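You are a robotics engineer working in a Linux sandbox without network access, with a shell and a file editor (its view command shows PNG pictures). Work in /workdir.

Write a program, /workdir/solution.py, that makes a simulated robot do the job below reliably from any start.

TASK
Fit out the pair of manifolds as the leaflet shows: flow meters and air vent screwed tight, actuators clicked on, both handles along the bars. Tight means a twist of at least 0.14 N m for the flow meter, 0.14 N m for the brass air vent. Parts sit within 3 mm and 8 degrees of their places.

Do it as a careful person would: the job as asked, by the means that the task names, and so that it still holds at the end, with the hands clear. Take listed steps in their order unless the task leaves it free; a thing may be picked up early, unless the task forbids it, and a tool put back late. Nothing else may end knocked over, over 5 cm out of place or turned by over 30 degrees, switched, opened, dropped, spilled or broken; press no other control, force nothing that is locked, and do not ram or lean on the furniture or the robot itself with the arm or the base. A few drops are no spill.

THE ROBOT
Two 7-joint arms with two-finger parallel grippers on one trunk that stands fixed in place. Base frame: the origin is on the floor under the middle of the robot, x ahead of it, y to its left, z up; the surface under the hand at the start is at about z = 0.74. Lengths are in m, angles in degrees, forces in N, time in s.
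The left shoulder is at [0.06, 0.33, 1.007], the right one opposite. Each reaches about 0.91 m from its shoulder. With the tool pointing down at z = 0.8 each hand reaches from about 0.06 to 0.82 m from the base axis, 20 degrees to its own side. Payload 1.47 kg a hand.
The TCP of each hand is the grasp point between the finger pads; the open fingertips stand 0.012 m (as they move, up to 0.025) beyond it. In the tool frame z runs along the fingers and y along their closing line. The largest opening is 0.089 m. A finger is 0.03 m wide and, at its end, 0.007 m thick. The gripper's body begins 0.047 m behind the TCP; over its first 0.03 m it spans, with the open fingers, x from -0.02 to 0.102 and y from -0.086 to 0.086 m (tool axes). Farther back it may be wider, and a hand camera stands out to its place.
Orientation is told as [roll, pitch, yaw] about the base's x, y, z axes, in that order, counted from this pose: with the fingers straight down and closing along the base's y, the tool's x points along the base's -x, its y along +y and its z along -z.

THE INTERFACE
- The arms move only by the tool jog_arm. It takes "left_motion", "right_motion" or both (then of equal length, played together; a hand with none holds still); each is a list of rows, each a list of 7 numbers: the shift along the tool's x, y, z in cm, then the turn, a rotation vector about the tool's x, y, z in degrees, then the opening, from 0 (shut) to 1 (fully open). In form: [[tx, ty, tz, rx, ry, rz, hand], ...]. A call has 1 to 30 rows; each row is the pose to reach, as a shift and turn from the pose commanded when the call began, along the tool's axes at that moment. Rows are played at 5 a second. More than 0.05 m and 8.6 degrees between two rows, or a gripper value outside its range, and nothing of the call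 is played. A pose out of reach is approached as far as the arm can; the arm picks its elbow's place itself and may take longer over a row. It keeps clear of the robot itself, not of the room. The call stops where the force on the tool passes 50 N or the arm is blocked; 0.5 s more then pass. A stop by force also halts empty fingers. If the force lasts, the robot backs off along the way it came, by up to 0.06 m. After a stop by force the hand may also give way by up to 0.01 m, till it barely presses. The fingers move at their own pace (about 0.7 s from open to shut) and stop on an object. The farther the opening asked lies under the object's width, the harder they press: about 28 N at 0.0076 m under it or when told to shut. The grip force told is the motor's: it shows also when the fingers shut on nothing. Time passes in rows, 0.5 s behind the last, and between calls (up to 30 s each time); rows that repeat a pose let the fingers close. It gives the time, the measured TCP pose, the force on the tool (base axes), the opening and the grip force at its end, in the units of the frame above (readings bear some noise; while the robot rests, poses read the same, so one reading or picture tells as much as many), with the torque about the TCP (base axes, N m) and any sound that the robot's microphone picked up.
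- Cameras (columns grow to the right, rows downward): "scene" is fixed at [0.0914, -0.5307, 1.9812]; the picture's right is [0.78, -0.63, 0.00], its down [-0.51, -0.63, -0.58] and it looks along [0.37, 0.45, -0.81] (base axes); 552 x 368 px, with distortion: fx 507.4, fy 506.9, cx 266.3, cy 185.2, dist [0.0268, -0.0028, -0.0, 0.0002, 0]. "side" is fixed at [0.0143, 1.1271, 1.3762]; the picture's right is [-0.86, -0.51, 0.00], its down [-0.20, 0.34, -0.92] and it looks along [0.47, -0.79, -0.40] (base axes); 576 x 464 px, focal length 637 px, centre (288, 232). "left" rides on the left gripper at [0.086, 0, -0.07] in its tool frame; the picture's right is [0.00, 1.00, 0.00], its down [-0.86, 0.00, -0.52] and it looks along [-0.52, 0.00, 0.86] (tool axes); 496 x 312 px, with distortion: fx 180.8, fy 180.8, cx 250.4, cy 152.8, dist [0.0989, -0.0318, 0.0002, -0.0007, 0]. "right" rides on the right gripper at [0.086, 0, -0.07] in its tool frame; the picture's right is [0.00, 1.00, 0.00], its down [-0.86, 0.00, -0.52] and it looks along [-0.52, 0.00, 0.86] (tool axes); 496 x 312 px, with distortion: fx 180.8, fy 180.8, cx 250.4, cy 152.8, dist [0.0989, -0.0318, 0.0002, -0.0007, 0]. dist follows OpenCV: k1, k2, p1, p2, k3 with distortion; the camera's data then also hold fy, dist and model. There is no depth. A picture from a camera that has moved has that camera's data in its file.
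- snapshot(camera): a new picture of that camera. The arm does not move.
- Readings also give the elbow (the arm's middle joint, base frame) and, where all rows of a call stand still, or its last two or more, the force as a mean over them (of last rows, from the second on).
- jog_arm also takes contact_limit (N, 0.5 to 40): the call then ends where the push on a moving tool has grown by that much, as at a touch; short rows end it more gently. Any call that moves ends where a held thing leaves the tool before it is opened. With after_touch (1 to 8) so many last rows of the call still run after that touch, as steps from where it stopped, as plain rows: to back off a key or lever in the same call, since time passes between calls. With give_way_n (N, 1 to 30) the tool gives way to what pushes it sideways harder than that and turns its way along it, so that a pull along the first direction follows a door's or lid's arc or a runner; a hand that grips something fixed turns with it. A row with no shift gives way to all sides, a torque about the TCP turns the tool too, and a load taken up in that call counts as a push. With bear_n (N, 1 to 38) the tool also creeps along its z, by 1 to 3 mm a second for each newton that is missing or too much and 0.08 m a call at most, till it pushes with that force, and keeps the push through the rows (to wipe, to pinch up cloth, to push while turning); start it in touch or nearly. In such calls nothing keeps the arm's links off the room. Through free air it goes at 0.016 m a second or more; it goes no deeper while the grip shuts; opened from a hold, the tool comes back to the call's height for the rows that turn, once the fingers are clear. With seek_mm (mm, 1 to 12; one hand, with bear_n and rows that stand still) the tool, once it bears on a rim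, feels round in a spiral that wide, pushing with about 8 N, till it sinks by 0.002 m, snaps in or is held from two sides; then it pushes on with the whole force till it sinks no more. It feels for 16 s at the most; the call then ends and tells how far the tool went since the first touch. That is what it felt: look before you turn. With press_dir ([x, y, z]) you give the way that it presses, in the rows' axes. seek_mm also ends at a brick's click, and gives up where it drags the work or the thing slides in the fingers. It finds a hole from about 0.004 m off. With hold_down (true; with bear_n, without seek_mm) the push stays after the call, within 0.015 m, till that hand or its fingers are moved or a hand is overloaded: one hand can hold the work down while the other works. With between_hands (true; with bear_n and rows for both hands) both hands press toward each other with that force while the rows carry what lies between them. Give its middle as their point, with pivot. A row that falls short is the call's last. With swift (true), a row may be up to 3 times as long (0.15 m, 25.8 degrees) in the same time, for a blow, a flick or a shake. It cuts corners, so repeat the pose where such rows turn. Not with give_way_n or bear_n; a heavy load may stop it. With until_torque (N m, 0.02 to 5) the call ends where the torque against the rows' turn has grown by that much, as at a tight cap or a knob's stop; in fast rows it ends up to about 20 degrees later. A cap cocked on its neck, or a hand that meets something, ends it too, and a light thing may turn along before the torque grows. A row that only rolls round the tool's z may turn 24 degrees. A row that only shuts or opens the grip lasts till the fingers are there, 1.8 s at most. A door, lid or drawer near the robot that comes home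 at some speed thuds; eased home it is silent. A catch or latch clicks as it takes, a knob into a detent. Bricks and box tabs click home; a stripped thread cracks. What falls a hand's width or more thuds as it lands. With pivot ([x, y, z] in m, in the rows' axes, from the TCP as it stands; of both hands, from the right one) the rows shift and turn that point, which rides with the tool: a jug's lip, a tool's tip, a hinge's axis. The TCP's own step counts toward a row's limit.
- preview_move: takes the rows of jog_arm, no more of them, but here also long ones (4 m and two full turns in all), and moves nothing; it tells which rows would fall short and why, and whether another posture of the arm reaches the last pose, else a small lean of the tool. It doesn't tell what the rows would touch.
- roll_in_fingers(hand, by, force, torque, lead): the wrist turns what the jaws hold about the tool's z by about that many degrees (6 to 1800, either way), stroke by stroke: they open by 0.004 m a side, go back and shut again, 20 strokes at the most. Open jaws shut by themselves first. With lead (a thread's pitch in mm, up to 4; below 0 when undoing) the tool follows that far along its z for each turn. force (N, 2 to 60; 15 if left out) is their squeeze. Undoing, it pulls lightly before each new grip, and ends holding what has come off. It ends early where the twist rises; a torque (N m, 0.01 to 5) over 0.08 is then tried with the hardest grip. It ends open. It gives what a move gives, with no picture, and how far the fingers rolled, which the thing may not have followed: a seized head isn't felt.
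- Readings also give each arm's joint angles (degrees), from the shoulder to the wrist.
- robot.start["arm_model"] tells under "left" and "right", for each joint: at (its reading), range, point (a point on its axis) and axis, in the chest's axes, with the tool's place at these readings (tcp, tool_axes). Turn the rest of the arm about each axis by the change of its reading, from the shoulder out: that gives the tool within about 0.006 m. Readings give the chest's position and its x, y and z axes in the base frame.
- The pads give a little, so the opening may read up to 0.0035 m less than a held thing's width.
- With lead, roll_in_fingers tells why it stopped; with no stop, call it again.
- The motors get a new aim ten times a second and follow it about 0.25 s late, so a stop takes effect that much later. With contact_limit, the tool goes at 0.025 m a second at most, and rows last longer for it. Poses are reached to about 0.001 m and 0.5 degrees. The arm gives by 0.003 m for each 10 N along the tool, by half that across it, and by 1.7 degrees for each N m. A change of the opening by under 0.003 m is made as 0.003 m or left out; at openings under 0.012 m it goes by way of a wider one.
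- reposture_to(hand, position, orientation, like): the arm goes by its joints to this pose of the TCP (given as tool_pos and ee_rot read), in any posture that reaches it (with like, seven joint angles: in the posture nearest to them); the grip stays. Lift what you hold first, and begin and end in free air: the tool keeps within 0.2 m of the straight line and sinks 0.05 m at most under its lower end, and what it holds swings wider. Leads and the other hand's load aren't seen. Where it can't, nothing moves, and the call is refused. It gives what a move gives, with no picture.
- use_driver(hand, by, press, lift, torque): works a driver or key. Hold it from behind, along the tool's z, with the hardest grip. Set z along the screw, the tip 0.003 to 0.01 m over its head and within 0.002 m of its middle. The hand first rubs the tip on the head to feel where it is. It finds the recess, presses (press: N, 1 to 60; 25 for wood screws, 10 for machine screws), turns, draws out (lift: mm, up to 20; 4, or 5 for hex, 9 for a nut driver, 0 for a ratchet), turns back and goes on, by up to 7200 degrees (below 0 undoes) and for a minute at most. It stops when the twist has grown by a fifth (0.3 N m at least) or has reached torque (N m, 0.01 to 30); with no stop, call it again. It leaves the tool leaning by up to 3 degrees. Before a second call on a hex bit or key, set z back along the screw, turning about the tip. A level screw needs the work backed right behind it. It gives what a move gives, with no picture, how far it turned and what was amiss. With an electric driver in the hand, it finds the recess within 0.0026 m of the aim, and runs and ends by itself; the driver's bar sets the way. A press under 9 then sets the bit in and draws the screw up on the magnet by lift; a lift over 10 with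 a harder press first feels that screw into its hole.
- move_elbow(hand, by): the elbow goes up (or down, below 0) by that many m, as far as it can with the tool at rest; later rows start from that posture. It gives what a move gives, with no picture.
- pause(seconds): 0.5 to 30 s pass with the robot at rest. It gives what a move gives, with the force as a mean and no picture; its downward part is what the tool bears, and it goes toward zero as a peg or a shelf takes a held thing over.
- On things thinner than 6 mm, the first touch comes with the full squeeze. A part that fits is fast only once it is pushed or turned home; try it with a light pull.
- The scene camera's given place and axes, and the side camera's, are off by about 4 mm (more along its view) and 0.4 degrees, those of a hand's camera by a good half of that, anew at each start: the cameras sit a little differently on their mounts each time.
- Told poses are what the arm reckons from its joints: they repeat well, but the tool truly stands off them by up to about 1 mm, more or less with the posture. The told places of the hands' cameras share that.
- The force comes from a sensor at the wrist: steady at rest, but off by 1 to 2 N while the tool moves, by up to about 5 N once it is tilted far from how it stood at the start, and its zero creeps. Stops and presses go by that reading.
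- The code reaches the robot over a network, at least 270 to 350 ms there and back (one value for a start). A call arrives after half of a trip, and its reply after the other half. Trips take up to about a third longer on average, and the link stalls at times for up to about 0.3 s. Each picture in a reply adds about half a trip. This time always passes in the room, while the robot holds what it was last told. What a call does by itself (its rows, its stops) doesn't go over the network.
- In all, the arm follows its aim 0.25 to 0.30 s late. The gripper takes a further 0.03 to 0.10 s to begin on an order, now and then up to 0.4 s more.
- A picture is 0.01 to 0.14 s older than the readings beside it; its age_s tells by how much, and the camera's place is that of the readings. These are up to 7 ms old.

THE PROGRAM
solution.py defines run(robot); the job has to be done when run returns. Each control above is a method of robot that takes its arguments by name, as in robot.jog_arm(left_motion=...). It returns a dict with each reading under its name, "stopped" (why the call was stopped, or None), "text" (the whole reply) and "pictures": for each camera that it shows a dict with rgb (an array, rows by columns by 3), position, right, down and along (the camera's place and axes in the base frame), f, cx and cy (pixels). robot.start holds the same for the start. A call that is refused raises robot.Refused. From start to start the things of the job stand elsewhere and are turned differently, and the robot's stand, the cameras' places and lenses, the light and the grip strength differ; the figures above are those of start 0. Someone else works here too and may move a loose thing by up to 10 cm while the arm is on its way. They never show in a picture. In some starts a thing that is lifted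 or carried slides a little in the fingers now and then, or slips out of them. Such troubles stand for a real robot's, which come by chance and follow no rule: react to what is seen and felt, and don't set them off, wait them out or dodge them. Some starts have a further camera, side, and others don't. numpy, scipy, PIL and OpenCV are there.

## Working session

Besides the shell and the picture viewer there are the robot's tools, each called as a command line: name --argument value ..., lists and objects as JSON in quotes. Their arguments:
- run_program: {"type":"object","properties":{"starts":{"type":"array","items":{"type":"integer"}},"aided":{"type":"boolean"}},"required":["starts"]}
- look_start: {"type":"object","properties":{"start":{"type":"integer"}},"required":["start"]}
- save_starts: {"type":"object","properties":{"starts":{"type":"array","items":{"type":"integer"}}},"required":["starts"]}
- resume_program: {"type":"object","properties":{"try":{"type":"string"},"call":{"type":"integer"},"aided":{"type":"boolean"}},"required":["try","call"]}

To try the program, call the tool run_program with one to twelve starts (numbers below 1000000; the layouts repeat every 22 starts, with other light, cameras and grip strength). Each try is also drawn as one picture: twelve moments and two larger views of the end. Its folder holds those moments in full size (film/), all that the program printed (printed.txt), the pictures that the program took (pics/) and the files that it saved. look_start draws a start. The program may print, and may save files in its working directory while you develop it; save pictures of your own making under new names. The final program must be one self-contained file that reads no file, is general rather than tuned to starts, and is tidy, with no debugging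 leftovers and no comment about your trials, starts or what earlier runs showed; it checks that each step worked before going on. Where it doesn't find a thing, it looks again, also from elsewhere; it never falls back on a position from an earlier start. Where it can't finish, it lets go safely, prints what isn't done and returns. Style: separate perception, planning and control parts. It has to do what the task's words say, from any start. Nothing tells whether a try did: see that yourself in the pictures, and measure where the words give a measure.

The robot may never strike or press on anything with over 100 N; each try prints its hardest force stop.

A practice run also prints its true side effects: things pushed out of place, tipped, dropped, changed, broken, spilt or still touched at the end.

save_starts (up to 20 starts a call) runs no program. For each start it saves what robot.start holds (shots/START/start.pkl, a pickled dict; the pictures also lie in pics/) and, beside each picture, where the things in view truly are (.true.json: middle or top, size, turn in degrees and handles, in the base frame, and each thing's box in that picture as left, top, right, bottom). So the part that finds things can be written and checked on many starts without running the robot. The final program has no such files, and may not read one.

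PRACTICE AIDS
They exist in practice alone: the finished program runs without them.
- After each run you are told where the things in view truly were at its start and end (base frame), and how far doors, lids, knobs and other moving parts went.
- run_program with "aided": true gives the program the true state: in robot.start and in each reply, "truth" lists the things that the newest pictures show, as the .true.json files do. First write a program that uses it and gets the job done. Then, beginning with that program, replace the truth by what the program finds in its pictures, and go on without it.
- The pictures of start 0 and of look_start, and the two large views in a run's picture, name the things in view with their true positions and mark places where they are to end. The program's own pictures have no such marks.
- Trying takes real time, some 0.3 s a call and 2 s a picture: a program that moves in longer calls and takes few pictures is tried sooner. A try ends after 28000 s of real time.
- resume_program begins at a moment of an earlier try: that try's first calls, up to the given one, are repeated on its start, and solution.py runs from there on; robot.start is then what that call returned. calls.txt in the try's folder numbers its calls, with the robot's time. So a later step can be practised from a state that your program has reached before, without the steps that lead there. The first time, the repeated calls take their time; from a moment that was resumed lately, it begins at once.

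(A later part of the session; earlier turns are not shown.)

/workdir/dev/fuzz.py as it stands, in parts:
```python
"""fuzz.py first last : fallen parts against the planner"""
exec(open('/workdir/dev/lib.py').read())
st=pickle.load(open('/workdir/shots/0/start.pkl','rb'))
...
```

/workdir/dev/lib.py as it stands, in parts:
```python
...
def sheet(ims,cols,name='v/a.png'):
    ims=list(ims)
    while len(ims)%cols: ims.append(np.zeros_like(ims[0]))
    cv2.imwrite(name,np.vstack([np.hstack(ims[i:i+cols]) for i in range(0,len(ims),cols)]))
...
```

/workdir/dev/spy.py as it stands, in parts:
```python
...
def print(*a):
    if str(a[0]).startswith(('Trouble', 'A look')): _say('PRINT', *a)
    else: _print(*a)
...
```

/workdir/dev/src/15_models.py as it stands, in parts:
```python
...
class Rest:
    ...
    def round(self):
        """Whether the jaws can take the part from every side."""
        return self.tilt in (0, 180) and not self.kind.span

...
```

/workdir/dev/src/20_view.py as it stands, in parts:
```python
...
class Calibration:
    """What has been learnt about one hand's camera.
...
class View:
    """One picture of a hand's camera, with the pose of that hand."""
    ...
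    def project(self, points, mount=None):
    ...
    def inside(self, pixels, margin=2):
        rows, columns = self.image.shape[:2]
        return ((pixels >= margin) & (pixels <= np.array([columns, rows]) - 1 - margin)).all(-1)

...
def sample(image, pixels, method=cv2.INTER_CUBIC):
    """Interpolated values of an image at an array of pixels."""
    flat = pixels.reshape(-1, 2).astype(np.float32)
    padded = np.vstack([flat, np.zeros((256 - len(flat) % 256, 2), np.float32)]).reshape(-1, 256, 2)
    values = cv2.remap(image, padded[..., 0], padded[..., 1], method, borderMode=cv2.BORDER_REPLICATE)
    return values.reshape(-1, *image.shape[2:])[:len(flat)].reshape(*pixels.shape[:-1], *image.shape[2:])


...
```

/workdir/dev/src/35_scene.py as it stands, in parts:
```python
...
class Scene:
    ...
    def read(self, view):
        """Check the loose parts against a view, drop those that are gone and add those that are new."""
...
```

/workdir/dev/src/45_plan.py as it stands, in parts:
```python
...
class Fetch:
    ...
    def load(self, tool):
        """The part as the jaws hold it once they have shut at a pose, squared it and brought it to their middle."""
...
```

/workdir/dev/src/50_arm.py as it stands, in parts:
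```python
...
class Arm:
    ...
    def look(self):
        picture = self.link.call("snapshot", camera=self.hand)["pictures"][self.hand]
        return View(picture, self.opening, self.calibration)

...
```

```bash
cd /workdir; cat > /tmp/k3.py <<'EOF'
import pickle,numpy as np
for f in ('/tmp/k2a.pkl','/tmp/k2b.pkl'):
  D=pickle.load(open(f,'rb')); print(len(D))
  for run,n,place,opts in D:
    if not opts: continue
    o=max(opts,key=lambda o:o['share']*o['gain']**.5)
    if o['share']<0.42: continue
    print(run[-2:],n,o['kind'][:9],np.round(o['centre']*1000).astype(int),'t%.0f%s'%(o['tilt'],'' if o['settled'] else 'u'),'ERR%.0f'%o['err'],'sh%.2f g%.0f'%(o['share'],o['gain']),'pen%.1f/%.2f low%.0f'%(o['d'].min()*1000,(o['d']<-0.002).mean(),o['low']*1000),'nov',np.round(o['nov'],1),'agr',np.round(o['agr'],1))
EOF
python /tmp/k3.py | sed 's/  */ /g'
```

```text
166
23 128 flow mete [671 -75 764] t117u ERR4 sh0.78 g2085 pen-6.1/0.12 low3 nov [-0.5 0.7 0.7] agr [1. 1. 1.]
23 302 air vent [ 751 -215 771] t95 ERR-1 sh0.79 g4584 pen-0.3/0.00 low13 nov [0.9 0.9 0.8] agr [1. 1. 1.]
23 325 air vent [ 461 -525 755] t93 ERR-1 sh0.89 g3144 pen151.8/0.00 low-2 nov [0.7 0.7 0.5] agr [0.9 0.9 0.9]
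23 420 lock ring [646 406 746] t2 ERR1 sh0.98 g1826 pen16.4/0.00 low-2 nov [0.9 1. 1. ] agr [1. 1. 1.]
23 468 lock ring [649 44 762] t2 ERR1 sh0.86 g1884 pen1.3/0.00 low14 nov [1. 0.9 1. ] agr [1. 1. 1.]
23 489 lock ring [460 569 748] t1 ERR1 sh0.96 g1913 pen166.3/0.00 low-0 nov [0.9 0.9 0.9] agr [1. 1. 1.]
23 550 actuator [490 67 760] t85 ERR1 sh0.77 g3503 pen45.9/0.00 low-2 nov [0.9 0.7 0.6] agr [1. 1. 1.]
23 608 red therm [ 754 -350 764] t2 ERR0 sh0.99 g4242 pen-10.2/0.16 low10 nov [0.9 0.9 0.9] agr [1. 1. 1.]
23 619 actuator [ 462 -546 765] t0 ERR1 sh0.96 g5341 pen149.6/0.00 low-1 nov [0.9 0.9 0.9] agr [1. 1. 1.]
23 676 blue ther [605 141 789] t64u ERR445 sh0.79 g335 pen-15.5/0.41 low30 nov [0.2 0.4 0.4] agr [0.8 1. 0.9]
23 733 flow mete [672 -71 765] t96 ERR5 sh0.73 g5482 pen-0.6/0.00 low12 nov [0.8 0.8 0.7] agr [0.9 1. 1. ]
23 840 actuator [468 287 761] t92 ERR1 sh0.75 g3855 pen77.6/0.00 low-1 nov [0.7 0.7 0.8] agr [1. 1. 1.]
23 904 actuator [813 -27 761] t83u ERR13 sh0.62 g4433 pen27.9/0.00 low-1 nov [0.7 0.5 0.9] agr [0.9 0.9 1. ]
23 935 blue ther [606 138 791] t85 ERR442 sh0.85 g355 pen-13.8/0.31 low30 nov [0.1 0.4 0.4] agr [0.8 1. 0.9]
23 962 blue ther [606 145 789] t74u ERR448 sh0.74 g335 pen-15.9/0.42 low29 nov [0.1 0.4 0.4] agr [0.8 1. 1. ]
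23 987 blue ther [605 138 791] t85 ERR442 sh1.00 g374 pen-14.4/0.32 low30 nov [0.1 0.4 0.4] agr [0.8 1. 0.9]
23 1014 blue ther [606 132 790] t100u ERR436 sh0.85 g375 pen-15.4/0.38 low27 nov [0.6 0.7 0.5] agr [0.8 1. 0.9]
23 1038 blue ther [606 137 790] t87 ERR441 sh0.82 g400 pen-14.1/0.34 low29 nov [0.2 0.5 0.4] agr [0.8 1. 1. ]
23 1068 blue ther [603 147 789] t82u ERR451 sh0.79 g306 pen-15.5/0.46 low28 nov [0.4 0.5 0.6] agr [0.9 1. 1. ]
23 1092 blue ther [605 145 789] t75u ERR448 sh0.77 g377 pen-15.4/0.39 low28 nov [0.3 0.5 0.4] agr [0.9 1. 0.9]
23 1115 blue ther [605 138 790] t85 ERR442 sh0.78 g366 pen-14.5/0.32 low29 nov [0.2 0.4 0.4] agr [0.8 0.9 0.9]
23 1142 blue ther [605 145 788] t75u ERR448 sh0.73 g357 pen-15.6/0.41 low28 nov [0.3 0.5 0.4] agr [0.8 1. 0.9]
23 1166 blue ther [606 146 790] t77u ERR449 sh0.69 g333 pen-16.0/0.43 low29 nov [0.2 0.4 0.4] agr [0.8 1. 1. ]
23 1189 blue ther [606 134 791] t95 ERR437 sh0.85 g368 pen-15.0/0.35 low29 nov [0.3 0.4 0.4] agr [0.9 1. 1. ]
23 1216 blue ther [606 138 789] t85 ERR441 sh0.77 g420 pen-15.5/0.36 low28 nov [0.4 0.6 0.5] agr [0.8 1. 0.9]
23 1227 red therm [ 754 -350 764] t1 ERR0 sh0.98 g4168 pen-10.1/0.16 low10 nov [0.9 0.9 0.9] agr [1. 1. 1.]
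23 1241 blue ther [ 726 -286 764] t2 ERR0 sh0.99 g3844 pen-10.0/0.16 low10 nov [0.8 0.9 0.8] agr [1. 1. 0.9]
23 1365 red handl [684 264 752] t1 ERR1 sh0.80 g2348 pen18.7/0.00 low-0 nov [0.6 1. 1. ] agr [0.8 1. 1. ]
23 1409 red handl [507 404 752] t2 ERR1 sh0.82 g2243 pen151.5/0.00 low-1 nov [0.9 0.9 0.9] agr [1. 1. 1.]
24 57 flow mete [645 65 764] t91 ERR5 sh0.82 g3533 pen-2.9/0.02 low10 nov [0.7 0.8 0.8] agr [0.9 1. 0.9]
24 92 flow mete [458 515 752] t93 ERR2 sh0.89 g1887 pen165.8/0.00 low-2 nov [0.4 0.4 0.5] agr [1. 1. 1.]
24 143 flow mete [705 115 875] t1 ERR1 sh0.75 g591 pen-6.5/0.04 low100 nov [0.1 0.3 0.4] agr [0.9 0.9 1. ]
24 215 flow mete [ 516 -222 751] t94 ERR2 sh0.77 g1788 pen-0.1/0.00 low-2 nov [0.4 0.4 0.6] agr [1. 1. 1.]
24 236 flow mete [ 604 -549 750] t92 ERR3 sh0.71 g2103 pen143.1/0.00 low-4 nov [0.5 0.5 0.6] agr [1. 1. 1.]
24 249 red therm [ 683 -333 765] t3 ERR1 sh0.80 g4061 pen-11.0/0.11 low11 nov [0.8 0.9 0.9] agr [0.9 1. 1. ]
24 254 flow mete [ 548 -347 785] t2 ERR1 sh0.77 g1017 pen-11.0/0.08 low11 nov [0.3 0.3 0.4] agr [0.9 0.9 0.9]
24 260 flow mete [ 613 -340 786] t2 ERR1 sh0.70 g862 pen-11.0/0.08 low11 nov [0.4 0.1 0.5] agr [0.9 0.5 1. ]
24 266 blue ther [ 676 -263 765] t2 ERR1 sh0.92 g3415 pen-11.0/0.11 low11 nov [0.6 0.7 0.8] agr [0.8 1. 0.9]
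24 272 air vent [ 744 -291 784] t0 ERR-1 sh0.74 g2914 pen-10.2/0.07 low10 nov [0.8 0.8 0.8] agr [1. 1. 1.]
24 512 red therm [ 682 -333 765] t3 ERR1 sh0.89 g4046 pen-11.0/0.11 low11 nov [0.8 0.9 0.8] agr [0.9 1. 0.9]
24 518 blue ther [ 676 -263 765] t1 ERR1 sh0.80 g3433 pen-10.8/0.13 low11 nov [0.7 0.8 0.7] agr [0.8 1. 0.9]
24 524 air vent [ 744 -292 784] t1 ERR-1 sh0.77 g2901 pen-10.7/0.07 low10 nov [0.8 0.9 0.8] agr [1. 1. 1.]
24 535 flow mete [ 604 -548 751] t92 ERR2 sh0.74 g2039 pen142.9/0.00 low-2 nov [0.5 0.5 0.5] agr [1. 1. 0.8]
24 951 flow mete [926 662 786] t46u ERR595 sh0.42 g496 pen236.0/0.00 low17 nov [0. 0.2 0. ] agr [0. 0.5 0. ]
24 1225 flow mete [837 153 769] t123u ERR171 sh0.58 g970 pen-5.4/0.02 low5 nov [ 0.5 -0.3 0. ] agr [1. 0. 0.]
24 1256 air vent [ 726 -245 796] t0 ERR-1 sh0.73 g2940 pen0.7/0.00 low23 nov [0.7 0.9 0.8] agr [1. 1. 1.]
24 1345 lock ring [728 385 746] t2 ERR-1 sh0.88 g2047 pen19.2/0.00 low-2 nov [0.9 1. 1. ] agr [1. 1. 1.]
24 1376 lock ring [769 390 746] t6 ERR-1 sh0.85 g1702 pen0.3/0.00 low-3 nov [1. 1. 0.9] agr [1. 1. 1.]
24 1483 actuator [376 -42 773] t178 ERR7 sh0.79 g921 pen163.2/0.00 low6 nov [0.3 0.3 0.4] agr [1. 1. 0.9]
24 1526 actuator [348 676 760] t90 ERR202 sh0.52 g2547 pen352.0/0.00 low-1 nov [ 0.9 0.9 -0.1] agr [1. 1. 0.5]
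24 1546 actuator [463 510 761] t93 ERR0 sh0.80 g2975 pen165.5/0.00 low-1 nov [0.6 0.5 0.5] agr [1. 1. 1.]
24 1770 red handl [693 564 749] t124 ERR1 sh0.87 g3070 pen316.7/0.00 low-1 nov [1. 1. 0.9] agr [1. 1. 1.]
208
28 63 flow mete [ 546 -325 798] t1 ERR1 sh0.90 g1279 pen1.4/0.00 low23 nov [0.4 0.4 0.6] agr [1. 1. 1.]
28 250 flow mete [ 516 -164 752] t94 ERR2 sh0.96 g2156 pen15.4/0.00 low-1 nov [0.6 0.6 0.4] agr [1. 1. 1.]
28 484 lock ring [643 264 747] t2 ERR-1 sh0.91 g1877 pen13.2/0.00 low-1 nov [0.9 1. 1. ] agr [1. 1. 1.]
28 553 lock ring [778 298 747] t1 ERR0 sh0.92 g1967 pen55.5/0.00 low-0 nov [0.9 0.9 0.9] agr [1. 1. 1.]
28 729 actuator [859 211 821] t79u ERR-1 sh0.51 g3657 pen-11.1/0.44 low59 nov [0. 1. 1.] agr [0. 1. 1.]
29 200 flow mete [ 625 -186 767] t95 ERR2 sh0.94 g3267 pen1.7/0.00 low14 nov [0.8 0.8 0.7] agr [1. 1. 1.]
29 290 flow mete [ 659 -128 765] t94 ERR4 sh0.80 g3158 pen-0.4/0.00 low12 nov [0.7 0.8 0.7] agr [1. 1. 1.]
29 322 flow mete [ 456 -528 750] t104u ERR3 sh0.91 g966 pen163.6/0.00 low-5 nov [0.2 0.2 0.3] agr [1. 1. 0.9]
29 348 flow mete [ 462 -345 752] t92 ERR1 sh0.93 g985 pen119.6/0.00 low-1 nov [0.3 0.4 0. ] agr [1. 1. 0.9]
29 448 air vent [ 802 -215 756] t88 ERR-1 sh0.72 g4427 pen-1.1/0.00 low-0 nov [0.9 0.7 0.9] agr [1. 0.9 1. ]
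29 495 lock ring [557 294 747] t1 ERR1 sh0.93 g2042 pen8.5/0.00 low-1 nov [0.9 1. 1. ] agr [1. 1. 1.]
29 521 lock ring [602 513 746] t1 ERR1 sh0.94 g1794 pen163.4/0.00 low-1 nov [1. 1. 0.9] agr [1. 1. 1.]
29 665 actuator [778 321 759] t85 ERR2 sh0.77 g4282 pen39.3/0.00 low-2 nov [0.9 0.8 0.7] agr [1. 1. 1.]
29 696 actuator [459 526 761] t92 ERR1 sh0.79 g3585 pen164.5/0.00 low-1 nov [0.8 0.6 0.6] agr [1. 1. 1.]
29 790 actuator [791 311 772] t176 ERR6 sh0.76 g559 pen45.6/0.00 low5 nov [ 0.5 -0.9 0.2] agr [0.9 0.4 1. ]
29 825 actuator [460 405 759] t85 ERR3 sh0.80 g3493 pen162.5/0.00 low-3 nov [0.8 0.8 0.6] agr [1. 1. 0.9]
29 904 red therm [ 642 -243 753] t40 ERR1 sh0.98 g3885 pen-0.4/0.00 low-1 nov [0.9 0.9 0.9] agr [1. 1. 1.]
29 926 red therm [ 460 -526 752] t41 ERR2 sh0.98 g3686 pen176.7/0.00 low-1 nov [0.9 0.9 0.8] agr [1. 1. 1.]
25 393 flow mete [ 592 -254 785] t1 ERR0 sh0.81 g996 pen-10.5/0.08 low10 nov [0.5 0.1 0.5] agr [1. 1. 1.]
25 1535 air vent [ 722 -243 797] t1 ERR-1 sh0.81 g2450 pen1.5/0.00 low24 nov [0.7 0.6 0.6] agr [1. 0.9 0.9]
25 1685 lock ring [669 315 746] t2 ERR-1 sh0.94 g1794 pen4.3/0.00 low-1 nov [0.9 1. 0.9] agr [1. 1. 1.]
25 1761 lock ring [705 294 747] t1 ERR0 sh0.96 g1714 pen39.3/0.00 low-1 nov [0.9 1. 0.9] agr [1. 1. 1.]
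25 1805 lock ring [733 301 747] t1 ERR0 sh0.99 g1738 pen41.1/0.00 low-1 nov [0.9 1. 0.9] agr [1. 1. 1.]
25 1850 lock ring [731 314 756] t90 ERR1 sh0.88 g2014 pen46.2/0.00 low-1 nov [1. 1. 1.] agr [1. 1. 1.]
25 1923 lock ring [510 568 766] t2 ERR1 sh0.72 g688 pen145.7/0.00 low19 nov [0.2 0.8 0.2] agr [0.7 1. 0.7]
25 2035 lock ring [664 276 756] t90 ERR0 sh0.94 g1847 pen0.3/0.00 low-1 nov [0.9 1. 1. ] agr [1. 1. 1.]
25 2170 lock ring [703 138 823] t117u ERR92 sh0.60 g281 pen-12.5/0.50 low65 nov [0. 0.2 0.3] agr [0.8 0.9 1. ]
```

```bash
cd /workdir; grep -n "has shifted" runs/02[3-8]*/log.txt | grep PRINT; f=$(grep -l "has shifted" runs/028*/log.txt | head -1); n=$(grep -n "has shifted" $f | head -1 | cut -d: -f1); sed -n "$((n-22)),$((n+22))p" $f | cut -c1-230; grep -h "sight_height" runs/02[3-8]*/log.txt | awk '{print}' | grep -v None | sed 's/.*d\[\([^]]*\)\].*r\[.*/\1/' | awk '$3<-3||$3>3' | sort -k3 -n | tr '\n' ';'
```

```text
runs/028_start23/log.txt:1539:PRINT Trouble: the blue thermometer has shifted in the fingers
runs/028_start25/log.txt:61:PRINT Trouble: the flow meter has shifted in the fingers
 #1009 t2208 l jog11 [612.3 128.8 914.0] h-84 l0 F [1.0, -0.3, 0.1] Tz 0.03 o88.9 J8,26,14,92,-7,63,-59 
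 #1010 snapshot left
 #1011 t2212 l jog12 [580.6 152.2 908.2] h-19 l28 F [0.8, -0.4, 0.1] Tz 0.03 o88.9 J12,6,7,133,-2,14,2 
 #1012 snapshot left
 #1013 t2216 l jog12 [619.8 150.9 913.0] h46 l0 F [1.2, 0.3, 0.2] Tz 0.02 o88.9 J19,25,-1,93,1,62,63 
 #1014 snapshot left
 * locate [612 142 821] missing 0 <flow meter [671 -77 764] true-est [-1.1 2.6 -5.9] tilt 99/93.0 yaw -10/-98> <actuator [813 -27 761] unsettled true-est [13.0 3.6 0.3] tilt 91/82.6 yaw 105/13> <blue thermometer [606 132 790] unse
===== blue thermometer n1014 t2216 real1869
* fetch left blue thermometer [609.6 119.1 792.5] tilt100 lean20 spin165 rise2 shift0 back0 ROUGH STAGE (1.4s)
#1015 t2225 l jog20 [604.8 138.6 860.5] h-92 l20 F [1.0, 0.0, 0.4] Tz -0.02 o52.8 J-11,27,28,106,10,46,-85 
#1016 snapshot left
* update missing {}  (0.2s)
* leads  (0.1s)
* fetch left blue thermometer [609.6 119.1 792.5] tilt100 lean20 spin165 rise2 shift0 back0 ROUGH STAGE (1.3s)
> take 
 #1017 t2228 l jog1 [604.9 138.2 860.4] h-92 l20 F [0.9, 0.0, 0.0] Tz -0.02 o52.8  
 #1018 t2232 l jog10 con=7.0 [605.2 138.6 802.0] h-92 l20 F [1.0, -0.2, 0.2] Tz -0.01 o52.8 J-10,33,27,107,8,39,-86 
 #1019 t2233 l jog1 [604.7 138.6 802.0] h-91 l20 F [2.2, 0.5, 1.7] Tz -0.41 o43.9  
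 #1020 t2235 l jog5 [605.1 138.8 802.8] h-91 l20 F [5.6, -0.7, 0.0] Tz -0.32 o43.9  stopped in row 4 (left hand): the force on the tool passed its limit at 70 N (the readings are from after the stop)
 #1021 t2236 l jog1 [604.7 138.8 802.9] h-91 l20 F [4.0, 0.3, 1.7] Tz -0.2 o43.9  
 #1022 t2237 l jog5 [604.6 139.5 816.5] h-91 l20 F [-8.4, 3.7, 22.1] Tz 0.19 o36.9  stopped in row 4 (left hand): the force on the tool passed its limit at 68 N (the readings are from after the stop)
 #1023 t2239 l jog4 [604.7 139.7 816.1] h-91 l21 F [-6.3, 3.2, 17.8] Tz 0.51 o36.4  
 ! take the blue thermometer has shifted in the fingers
PRINT Trouble: the blue thermometer has shifted in the fingers
> set_down 
 ! set_down there is no free way
PRINT Trouble: there is no free way
> set_down 
 ! set_down there is no free way
PRINT Trouble: there is no free way
#1024 t2242 l jog5 con=7.0 [604.8 139.3 815.9] h-90 l21 F [2.1, -0.1, -0.1] Tz 0.54 o35.9  stopped in row 2 (left hand): TOUCH
#1025 t2243 l jog1 [604.6 139.3 815.8] h-90 l21 F [1.1, -0.1, 0.0] Tz -0.02 o44.7  
#1026 t2244 l jog1 [603.4 138.9 815.7] h-92 l21 F [0.7, 0.1, 0.0] Tz 0.0 o44.7  
> search 
 #1027 t2246 l jog2 [603.4 139.6 879.6] h-92 l21 F [1.0, 0.1, -0.4] Tz -0.03 o44.7  
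 #1028 t2249 l jog13 [580.8 148.4 947.8] h-19 l28 F [1.2, 0.2, 0.1] Tz -0.01 o44.7 J0,2,19,130,-0,21,0 
 #1029 t2251 l jog1 [580.6 148.1 947.7] h-19 l28 F [0.8, -0.1, 0.1] Tz 0.01 o88.9  
 #1030 snapshot left
 * update missing {'blue thermometer': 1} <flow meter [671 -77 764] true-est [-1.0 2.7 -5.9] tilt 99/93.0 yaw -10/-98> (0.3s)
 * leads  (0.1s)
 #1031 t2253 l jog2 [636.1 108.8 947.1] h-21 l28 F [1.1, 0.0, 0.3] Tz -0.01 o88.9  
 #1032 snapshot left
 * update missing {'blue thermometer': 1} <flow meter [672 -72 764] true-est [-1.8 -2.2 -5.9] tilt 99/93.0 yaw -10/-98> (0.3s)
 * leads [610 145 807] (0.1s)
 #1033 t2257 l jog11 [611.3 132.4 899.2] h-84 l0 F [1.1, 0.0, -0.1] Tz 0.03 o88.9 J-2,28,26,94,-14,62,-55 
-0.04 0.05 -33.47;0.68 0.30 -13.14;-0.64 0.03 -12.62;0.34 0.28 -9.39;-0.19 0.04 -8.72;0.20 -0.38 -6.80;0.27 0.12 -4.48;-0.43 -0.14 -3.81;0.01 -0.20 -3.75;0.69 -0.39 -3.50;0.06 0.13 -3.19;-0.13 -0.34 -3.14;-0.85 0.43 3.42;-0.54 -0.34 3.76;1.28 0.15 5.40;-0.55 0.00 5.67;0.35 0.32 6.29;0.27 0.15 8.48;
```

```bash
cd /workdir; sed -n "36,100p" runs/028_start25/log.txt | cut -c1-200; grep -h "left the tool" runs/0[12]*/log.txt | cut -c1-260 | head -20
```

```text
* update missing {'actuator': 2, 'red handle': 1}  (0.4s)
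#29 t65 l jog5 [525.9 491.9 946.9] h19 l28 F [-0.2, -0.3, 0.6] Tz 0.03 o88.8  
#30 snapshot left
* update missing {}  (0.6s)
#31 t68 l jog6 [502.0 252.6 948.0] h-10 l26 F [0.0, 0.3, 0.2] Tz 0.0 o88.8 J7,-17,3,148,2,23,-1 
#32 snapshot left
* update missing {}  (0.5s)
===== flow meter 1 n32 t68 real60
* fetch left flow meter [529.1 -254.1 750.5] tilt0 lean20 spin300 rise2 shift0 back0 (2.6s)
#33 t76 l jog13 [528.4 -253.5 866.4] h-59 l20 F [-0.3, 0.1, 0.0] Tz 0.02 o33.2 J37,50,22,69,-19,44,1 
#34 snapshot left
* update missing {}  (0.4s)
* fetch left flow meter [528.2 -255.0 750.5] tilt0 lean20 spin300 rise2 shift0 back0 (2.7s)
> take 
 #35 t80 l jog1 [528.5 -254.7 866.2] h-59 l20 F [-0.2, 0.1, -0.2] Tz 0.01 o33.2  
 #36 t84 l jog11 con=7.0 [527.9 -254.6 802.1] h-59 l20 F [-0.1, -0.2, 0.0] Tz 0.02 o33.2 J38,56,20,70,-20,37,2 
 #37 snapshot left
 * sight_resting flow meter d[-0.41 0.10 0.02] r[-0.1 -0.1 -0. ] sh0.93 true-est [0.3 -0.1 0.4] tilt 0/0.1 yaw -88/2 (0.1s)
 #38 t86 l jog1 [528.1 -254.5 802.4] h-59 l20 F [-0.3, -0.1, 0.0] Tz 0.03 o33.2  
 #39 t87 l jog1 [528.1 -254.5 802.4] h-59 l20 F [-0.2, -0.2, -0.1] Tz 0.02 o24.4  
 #40 snapshot left
 * sight_height d[0.13 -0.03 0.84] r[ 0.3  0.2 -0. ] true-est [0.8 -0.4 0.4] tilt 0/0.1 yaw -89/2 (0.0s)
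 #41 t90 l jog6 [527.1 -254.0 866.3] h-58 l20 F [-0.2, -0.3, -0.8] Tz 0.02 o16.0 J37,50,21,69,-19,44,1 
 #42 t91 l jog4 [527.1 -254.1 866.3] h-59 l20 F [-0.2, -0.1, -0.7] Tz 0.02 o16.0  
 ! take the flow meter has shifted in the fingers
PRINT Trouble: the flow meter has shifted in the fingers
> set_down 
 #43 t93 l jog2 [527.6 -254.1 910.1] h-59 l20 F [0.0, -0.1, -0.4] Tz 0.01 o16.0  
 #44 t98 l jog21 [508.1 571.3 908.8] h29 l20 F [0.1, 0.1, -0.3] Tz 0.01 o16.0 J-15,0,-14,134,-0,26,0 
 #45 t99 l jog1 [510.9 569.0 910.0] h28 l20 F [-0.2, 0.0, 0.1] Tz 0.0 o16.0  
 #46 t100 l jog1 [510.5 569.0 882.2] h28 l20 F [0.0, -0.1, -0.2] Tz 0.01 o16.0  
 #47 t104 l jog13 con=7.0 [511.0 569.2 820.4] h28 l20 F [-0.3, 0.1, 0.8] Tz 0.01 o15.5 J-16,13,-10,137,8,11,-6 stopped in row 13 (left hand): TOUCH
 #48 t105 l jog1 [510.9 569.2 820.5] h28 l20 F [-0.1, -0.2, 0.4] Tz 0.01 o24.8  
 #49 t107 l jog6 [509.9 568.9 881.6] h28 l20 F [-0.2, -0.1, 0.4] Tz 0.0 o24.8 J-15,4,-13,136,3,21,-2 
 > search 
  #50 t109 l jog2 [487.3 557.6 947.2] h28 l28 F [0.0, -0.1, 0.4] Tz 0.02 o24.8  
  #51 t110 l jog1 [487.6 557.6 947.1] h28 l28 F [0.0, -0.1, 0.5] Tz 0.01 o88.3  
  #52 snapshot left
  * update missing {'flow meter': 1}  (0.3s)
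  * leads [429 683 751] [565 666 773] [612 687 773] [614 687 773] [637 692 773] (0.2s)
  #53 t114 l jog10 [442.1 677.8 849.2] h-22 l0 F [0.2, -0.3, 0.3] Tz -0.02 o88.3 J-23,18,-21,115,9,48,-71 
  #54 t115 l jog1 [440.9 677.8 843.2] h-22 l0 F [0.0, 0.0, 0.1] Tz 0.0 o88.3  
  #55 snapshot left
  PRINT A look is left out: there is no room to look from
  #56 snapshot left
  #57 t118 l jog1 [441.4 678.2 849.7] h-22 l0 F [-0.1, -0.1, 0.2] Tz -0.01 o88.3  
  #58 t122 l jog16 [425.0 695.1 849.8] h109 l0 F [-0.2, -0.1, 0.0] Tz 0.01 o88.3 J-7,22,-41,115,19,49,51 
  #59 t123 l jog1 [425.2 694.8 843.5] h109 l0 F [-0.1, -0.1, 0.4] Tz -0.01 o88.3  
  #60 snapshot left
  * locate [429 683 751] missing 1  (3.7s)
  #61 t128 l jog1 [425.0 694.5 849.7] h109 l0 F [-0.1, 0.0, 0.1] Tz -0.01 o88.3  
  #62 t132 l jog17 [576.8 660.2 864.2] h-31 l0 F [0.0, -0.2, 0.2] Tz 0.0 o88.3 J-23,34,-12,88,8,59,-68 
  #63 snapshot left
  #64 t136 l jog12 [539.0 648.5 859.9] h34 l28 F [-0.1, -0.2, 0.7] Tz 0.02 o88.3 J-12,17,-20,128,23,9,-18 
  #65 snapshot left
  #66 t140 l jog12 [563.4 678.9 864.8] h99 l0 F [0.2, 0.1, 0.3] Tz 0.0 o88.3 J-8,38,-36,88,24,62,50 
  #67 snapshot left
  * locate [565 666 773] missing 1  (2.7s)
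  #68 t148 l jog16 [623.0 680.0 865.0] h-32 l0 F [0.1, -0.1, 0.3] Tz 0.0 o88.3 J-25,45,-10,69,8,67,-68 
  #69 snapshot left
  #70 t152 l jog12 [585.1 669.0 859.9] h33 l28 F [-0.1, -0.5, 0.6] Tz 0.04 o88.3 J-13,25,-19,116,25,13,-18 
  #71 snapshot left
  #72 t156 l jog12 [609.9 699.6 864.6] h98 l0 F [0.0, -0.1, 0.3] Tz -0.01 o88.3 J-13,50,-35,68,28,70,51 
  #73 snapshot left
  * locate [612 687 773] missing 1  (2.7s)
 #687 t1479 l jog8 [542.7 447.7 832.7] h-38 l0 F [-0.5, 0.0, -0.1] Tz -0.03 o0.0 stopped in row 6 (left hand): the held thing left the tool
 #430 t1058 l jog10 [438.5 379.2 1015.0] h-2 l0 F [-0.6, 0.4, -0.4] Tz 0.01 o0.0 heard: thud | stopped in row 9 (left hand): the held thing left the tool
 #459 t1065 l jog6 [556.2 400.2 856.9] h15 l0 F [0.4, -0.2, -0.1] Tz 0.01 o0.0 stopped in row 6 (left hand): the held thing left the tool
 #64 t163 l jog7 [581.7 250.6 906.2] h4 l20 F [-0.3, 0.3, 0.1] Tz -0.02 o0.0 J1,4,8,130,-10,27,21 stopped in row 4 (left hand): the held thing left the tool
 #738 t1596 l jog14 [703.9 478.5 883.1] h-19 l8 F [0.6, -0.2, -0.5] Tz 0.01 o0.0 J-12,37,-3,81,6,56,-36 heard: thud | stopped in row 4 (left hand): the held thing left the tool
 #1055 t2265 l jog8 [608.9 407.6 823.1] h4 l0 F [1.1, -0.4, -0.9] Tz 0.0 o0.0 J-1,26,-8,107,5,47,-8 stopped in row 5 (left hand): the held thing left the tool
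 #485 t1083 l jog6 [633.2 260.3 835.8] h30 l0 F [-0.4, -0.5, -0.6] Tz -0.01 o0.0 J6,29,1,100,-0,51,37 stopped in row 5 (left hand): the held thing left the tool
 #566 t1264 l jog6 [667.3 420.6 856.9] h15 l0 F [0.4, -0.1, -0.6] Tz 0.0 o15.3 J-7,34,-2,89,1,58,6 stopped in row 6 (left hand): the held thing left the tool
 #670 t1413 l jog15 [706.7 318.0 883.1] h-30 l6 F [0.6, 0.2, 0.1] Tz -0.03 o0.0 J-2,35,4,84,0,56,-29 heard: thud | stopped in row 7 (left hand): the held thing left the tool
 #598 t1324 l jog4 [574.9 150.4 900.7] h-52 l0 F [-0.9, 0.4, 0.1] Tz 0.0 o0.0  heard: thud | stopped in row 3 (left hand): the held thing left the tool
 #1743 t3962 l jog8 [701.6 297.1 837.7] h-15 l10 F [-0.4, 0.3, 1.5] Tz -0.06 o0.0 J4,34,-2,94,5,42,-16 stopped in row 7 (left hand): the held thing left the tool
 #1787 t4059 l jog8 [704.6 293.7 859.3] h-45 l10 F [-0.5, 0.3, 1.5] Tz -0.05 o0.0 J-1,35,3,88,7,50,-48 stopped in row 8 (left hand): the held thing left the tool
```

```bash
cd /workdir; n=$(grep -n "met something" runs/028_start25/log.txt | head -1 | cut -d: -f1); sed -n "$((n-40)),$((n+12))p" runs/028_start25/log.txt | cut -c1-220; grep -A0 -B1 "! take.*met something\|! .*met something" runs/028_start*/log.txt | grep -v "^--" | cut -c1-200 | head -40; grep -h -B12 "\-33.47" runs/02*/log.txt | cut -c1-200
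```

```text
#3270 t7944 l jog1 [552.6 495.3 856.0] h-13 l65 F [-0.2, 0.0, 1.2] Tz 0.02 o66.8  
> take 
 #3271 t7944 l jog1 [552.7 495.8 856.6] h-13 l65 F [-0.2, 0.1, 1.2] Tz 0.01 o66.8  
 #3272 t7949 l jog15 con=7.0 [553.9 496.1 790.0] h-14 l65 F [0.2, 0.1, 1.9] Tz 0.0 o66.8 J73,-91,-103,143,30,-30,-125 stopped in row 13 (left hand): TOUCH
 #3273 t7950 l jog1 [553.1 495.9 790.9] h-13 l65 F [0.2, 0.2, 3.4] Tz -0.03 o66.8  
 #3274 t7952 l jog6 [552.8 495.9 855.8] h-13 l65 F [0.0, 0.2, 1.3] Tz 0.0 o66.8 J72,-81,-94,146,40,-28,-121 
 > search 
  > park 
   #3275 t7955 l jog10 [419.6 419.7 1030.2] h0 l0 F [-0.4, 0.8, 1.3] Tz -0.03 o66.8 J-7,-21,-6,127,-2,74,-12 
   #3276 t7956 l rep0 [419.6 420.0 1030.5] h-0 l0 F [-0.1, 0.6, 1.2] Tz -0.02 o66.8 J-5,-21,-8,127,-3,74,-11 
  #3277 t7958 l jog6 [552.0 483.2 946.7] h17 l28 F [-0.1, 0.2, 1.9] Tz -0.02 o66.8 J-8,-5,-9,137,-2,20,1 
  #3278 t7960 l jog1 [551.7 483.2 946.4] h17 l28 F [-0.2, 0.5, 1.5] Tz -0.04 o88.8  
  #3279 snapshot left
  * update missing {'flow meter': 1, 'red handle': 1}  (0.1s)
  * leads [566 495 761] [425 655 763] [693 662 767] [677 645 775] [705 670 772] (0.5s)
  #3280 t7964 l jog12 [574.3 485.8 852.4] h-47 l0 F [-0.3, 0.5, 1.5] Tz -0.03 o88.8 J-12,20,-5,110,2,49,-65 
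  #3281 snapshot left
  #3282 t7966 l jog1 [574.3 486.4 879.4] h-47 l0 F [-0.3, 0.5, 1.4] Tz -0.03 o88.8  
  #3283 t7969 l jog12 [534.7 485.8 880.4] h18 l28 F [-0.3, 0.4, 1.4] Tz -0.05 o88.8 J-7,1,-11,144,1,7,-1 
  #3284 t7970 l jog1 [535.5 486.1 848.3] h18 l28 F [-0.3, 0.4, 1.8] Tz -0.04 o88.8  
  #3285 snapshot left
  #3286 t7972 l jog1 [535.5 485.7 880.4] h18 l28 F [-0.2, 0.8, 2.0] Tz -0.07 o88.8  
  #3287 t7975 l jog12 [566.9 507.6 879.3] h83 l0 F [-0.7, 0.7, 1.2] Tz -0.03 o88.8 J-3,19,-18,109,7,53,59 
  #3288 t7976 l jog1 [567.3 508.3 852.5] h83 l0 F [0.0, 0.9, 0.9] Tz -0.02 o88.8  
  #3289 snapshot left
  * locate [566 495 761] missing 1 <red handle [564 494 750] true-est [-0.8 0.4 0.1] tilt 90/90.0 yaw -103/-103> (14.0s)
  #3290 t7994 l jog13 [436.6 649.4 855.4] h-23 l0 F [0.2, 0.2, 1.2] Tz -0.03 o88.8 J-30,13,-11,121,4,47,-66 
  #3291 snapshot left
  PRINT A look is left out: there is no room to look from
  #3292 snapshot left
  #3293 t7999 l jog16 [421.1 667.1 855.3] h107 l0 F [0.1, 0.4, 1.2] Tz -0.03 o88.8 J-17,14,-27,120,8,47,58 
  #3294 snapshot left
  * locate [425 655 763] missing 1 <red handle [564 494 750] true-est [-0.8 0.4 0.1] tilt 90/90.0 yaw -103/-103> (3.7s)
  #3295 t8008 l jog18 [677.0 641.2 858.8] h-37 l0 F [-0.2, 0.6, 1.2] Tz -0.03 o88.8 J-28,53,3,55,-2,72,-63 
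  #3296 snapshot left
  #3297 t8012 l jog12 [665.1 647.1 854.1] h28 l28 F [-0.1, 0.7, 1.6] Tz -0.07 o88.8 J-20,33,-8,102,12,18,-8 
  #3298 snapshot left
  #3299 t8016 l jog12 [666.6 660.4 859.0] h93 l0 F [0.2, 0.1, 1.4] Tz -0.04 o88.8 J-18,55,-22,55,18,73,57 
  #3300 snapshot left
  * locate [693 662 767] missing 1 <red handle [564 494 750] true-est [-0.8 0.4 0.1] tilt 90/90.0 yaw -103/-103> (3.0s)
 ! take the left hand met something on its way
PRINT Trouble: the left hand met something on its way
===== red handle n3300 t8016 real7078
* fetch left red handle [575.8 490.8 749.9] tilt90 lean65 spin180 rise2 shift0 back0 (0.3s)
> park 
 #3301 t8023 l jog12 [418.9 420.1 1029.6] h-0 l0 F [-0.6, 0.3, 1.1] Tz -0.05 o88.8 J0,-22,-12,128,-5,73,-10 
 #3302 t8024 l rep0 [419.9 419.7 1029.3] h-0 l0 F [-0.1, 0.7, 1.4] Tz -0.03 o88.8 J-3,-21,-10,127,-3,74,-11 
#3303 t8027 l jog10 [552.1 497.0 856.6] h-13 l65 F [-0.3, 0.0, 1.3] Tz 0.02 o66.8 J72,-81,-94,146,39,-28,-120 
#3304 snapshot left
* update missing {'flow meter': 1} <red handle [564 493 750] true-est [-1.4 0.8 0.1] tilt 90/90.0 yaw -103/-103> (0.2s)
* leads [609 630 767] (0.3s)
> park 
 #3305 t8030 l jog1 [551.6 497.2 880.5] h-13 l65 F [-0.1, 0.2, 1.0] Tz -0.01 o66.8  
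runs/028_start25/log.txt-  * locate [693 662 767] missing 1 <red handle [564 494 750] true-est [-0.8 0.4 0.1] tilt 90/90.0 yaw -103/-103> (3.0s)
runs/028_start25/log.txt: ! take the left hand met something on its way
runs/028_start25/log.txt-  * locate [691 662 767] missing 1 <red handle [564 494 750] true-est [-0.7 0.3 0.1] tilt 90/90.0 yaw -103/-103> (2.4s)
runs/028_start25/log.txt: ! take the left hand met something on its way
runs/028_start25/log.txt-  * locate [675 649 770] missing 1 <red handle [564 494 750] true-est [-0.8 0.3 0.1] tilt 90/90.0 yaw -103/-103> (2.3s)
runs/028_start25/log.txt: ! take the left hand met something on its way
runs/028_start25/log.txt-  * locate [701 666 767] missing 1 <red handle [564 494 750] true-est [-0.8 0.4 0.1] tilt 90/90.0 yaw -103/-103> (2.3s)
runs/028_start25/log.txt: ! take the left hand met something on its way
runs/028_start25/log.txt-  * locate [680 649 773] missing 1 <red handle [564 494 750] true-est [-0.8 0.5 0.1] tilt 90/90.0 yaw -103/-103> (2.4s)
runs/028_start25/log.txt: ! take the left hand met something on its way
runs/028_start25/log.txt-  * locate [677 647 778] missing 1 <red handle [564 494 750] true-est [-0.7 0.4 0.1] tilt 90/90.0 yaw -103/-103> (2.5s)
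runs/028_start25/log.txt: ! take the left hand met something on its way
runs/028_start25/log.txt-  * locate [674 643 781] missing 1 <red handle [564 494 750] true-est [-0.7 0.2 0.1] tilt 90/90.0 yaw -103/-103> (2.9s)
runs/028_start25/log.txt: ! take the left hand met something on its way
runs/028_start25/log.txt-  * locate [686 659 773] missing 1 <red handle [564 493 750] true-est [-0.9 0.6 0.1] tilt 90/90.0 yaw -103/-103> (2.6s)
runs/028_start25/log.txt: ! take the left hand met something on its way
runs/028_start25/log.txt-  * locate [655 648 767] missing 1 <red handle [564 494 750] true-est [-0.9 0.3 0.1] tilt 90/90.0 yaw -103/-103> (3.0s)
runs/028_start25/log.txt: ! take the left hand met something on its way
runs/028_start25/log.txt-  * locate [673 648 784] missing 1 <red handle [564 494 750] true-est [-0.7 0.4 0.1] tilt 90/90.0 yaw -103/-103> (2.7s)
runs/028_start25/log.txt: ! take the left hand met something on its way
runs/028_start25/log.txt-  * locate [687 658 773] missing 1 <red handle [564 494 750] true-est [-0.9 0.2 0.1] tilt 90/90.0 yaw -103/-103> (2.5s)
runs/028_start25/log.txt: ! take the left hand met something on its way
runs/028_start25/log.txt-  * locate [679 652 770] missing 1 <red handle [564 493 750] true-est [-0.9 0.8 0.2] tilt 90/90.0 yaw -103/-103> (2.5s)
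runs/028_start25/log.txt: ! take the left hand met something on its way
 #120 t266 l jog11 con=7.0 [482.0 -230.3 800.1] h-59 l10 F [-0.3, -0.2, 0.3] Tz 0.02 o33.7 J39,52,21,74,-20,48,4 
 #121 snapshot left
 * sight_resting flow meter d[0.11 0.03 0.01] r[-0.2 -0.1  0. ] sh0.88 true-est [0.1 -0.1 0.5] tilt 0/0.2 yaw -59/1 (0.0s)
 #122 t268 l jog1 [481.8 -230.3 799.8] h-59 l10 F [0.2, 0.2, 0.3] Tz 0.0 o33.7  
 #123 t269 l jog1 [482.5 -230.9 800.6] h-59 l10 F [0.1, -0.1, 1.6] Tz -0.02 o24.8  
 #124 snapshot left
 * sight_height d[0.04 -0.40 0.24] r[ 0.1  0.1 -0. ] true-est [0.6 -1.4 0.5] tilt 0/0.2 yaw -59/1 (0.0s)
 #125 t271 l jog6 [481.7 -231.2 864.3] h-59 l10 F [0.4, 0.1, -1.1] Tz -0.02 o16.0 J38,47,22,71,-18,55,2 
 #126 t273 l jog4 [482.0 -230.9 864.3] h-59 l10 F [0.1, 0.5, -0.6] Tz -0.01 o16.0  
 ! take the flow meter has shifted in the fingers
> set_down 
 #127 snapshot left
 * sight_height d[-0.04 0.05 -33.47] r[ 0.3  0.2 -0. ] true-est [-0.0 -0.1 -34.3] tilt 0/0.1 yaw -59/1 (0.4s)
```

```bash
cd /workdir; python - <<'EOF'
import json,glob,numpy as np
R={}
for f in glob.glob('shots/*/pics/*scene.true.json'):
    T=json.load(open(f)); T=T if isinstance(T,list) else T.get('things',T)
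    for t in T:
        R.setdefault(t['name'],[]).append(t.get('centre',t.get('middle',t.get('top'))))
for k,v in R.items():
    v=np.array(v,float); print(k,len(v),v.min(0).round(3),v.max(0).round(3))
EOF
ls shots | wc -l; ls shots/0/pics 2>/dev/null
```

```text
red lock ring 88 [0.603 0.154 0.747] [0.906 0.486 0.747]
red thermometer 22 [ 0.584 -0.443  0.764] [ 0.836 -0.23   0.764]
red butterfly handle 22 [0.509 0.33  0.752] [0.703 0.592 0.752]
blue thermometer 22 [ 0.603 -0.376  0.764] [ 0.835 -0.16   0.764]
blue butterfly handle 22 [0.613 0.343 0.752] [0.863 0.612 0.752]
flow meter 88 [ 0.455 -0.425  0.785] [ 0.766 -0.161  0.785]
valve actuator 88 [0.45  0.145 0.766] [0.782 0.554 0.766]
22
000_left.json
000_left.png
000_left.true.json
000_right.json
000_right.png
000_right.true.json
000_scene.json
000_scene.png
000_scene.true.json
000_side.json
000_side.png
000_side.true.json
```

```bash
cd /workdir; cat > /tmp/k4.py <<'EOF'
exec(open('/workdir/dev/lib.py').read())
ims=[]
for s in range(22):
    st=pickle.load(open(f'shots/{s}/start.pkl','rb')); v=View(st['pictures']['scene'],0.08,Calibration())
    xs=np.arange(1.25,0.15,-0.005); ys=np.arange(0.95,-0.85,-0.005)
    g=np.stack([*np.meshgrid(xs,ys,indexing='ij'),np.full((len(xs),len(ys)),0.74)],-1)
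    im=np.clip(sample(v.image,v.project(g))*v.inside(v.project(g))[...,None],0,255).astype(np.uint8)[...,::-1].copy()
    P=lambda x,y:(int((0.95-y)/0.005),int((1.25-x)/0.005))
    cv2.rectangle(im,P(0.30,-0.62),P(1.0,0.72),(0,255,0),1); cv2.rectangle(im,P(0.46,-0.45),P(0.66,0.50),(0,255,255),1)
    cv2.putText(im,str(s),(3,14),0,0.5,(255,255,255),1); ims.append(im)
sheet(ims,5)
EOF
python /tmp/k4.py
```

```text
(no output)
```

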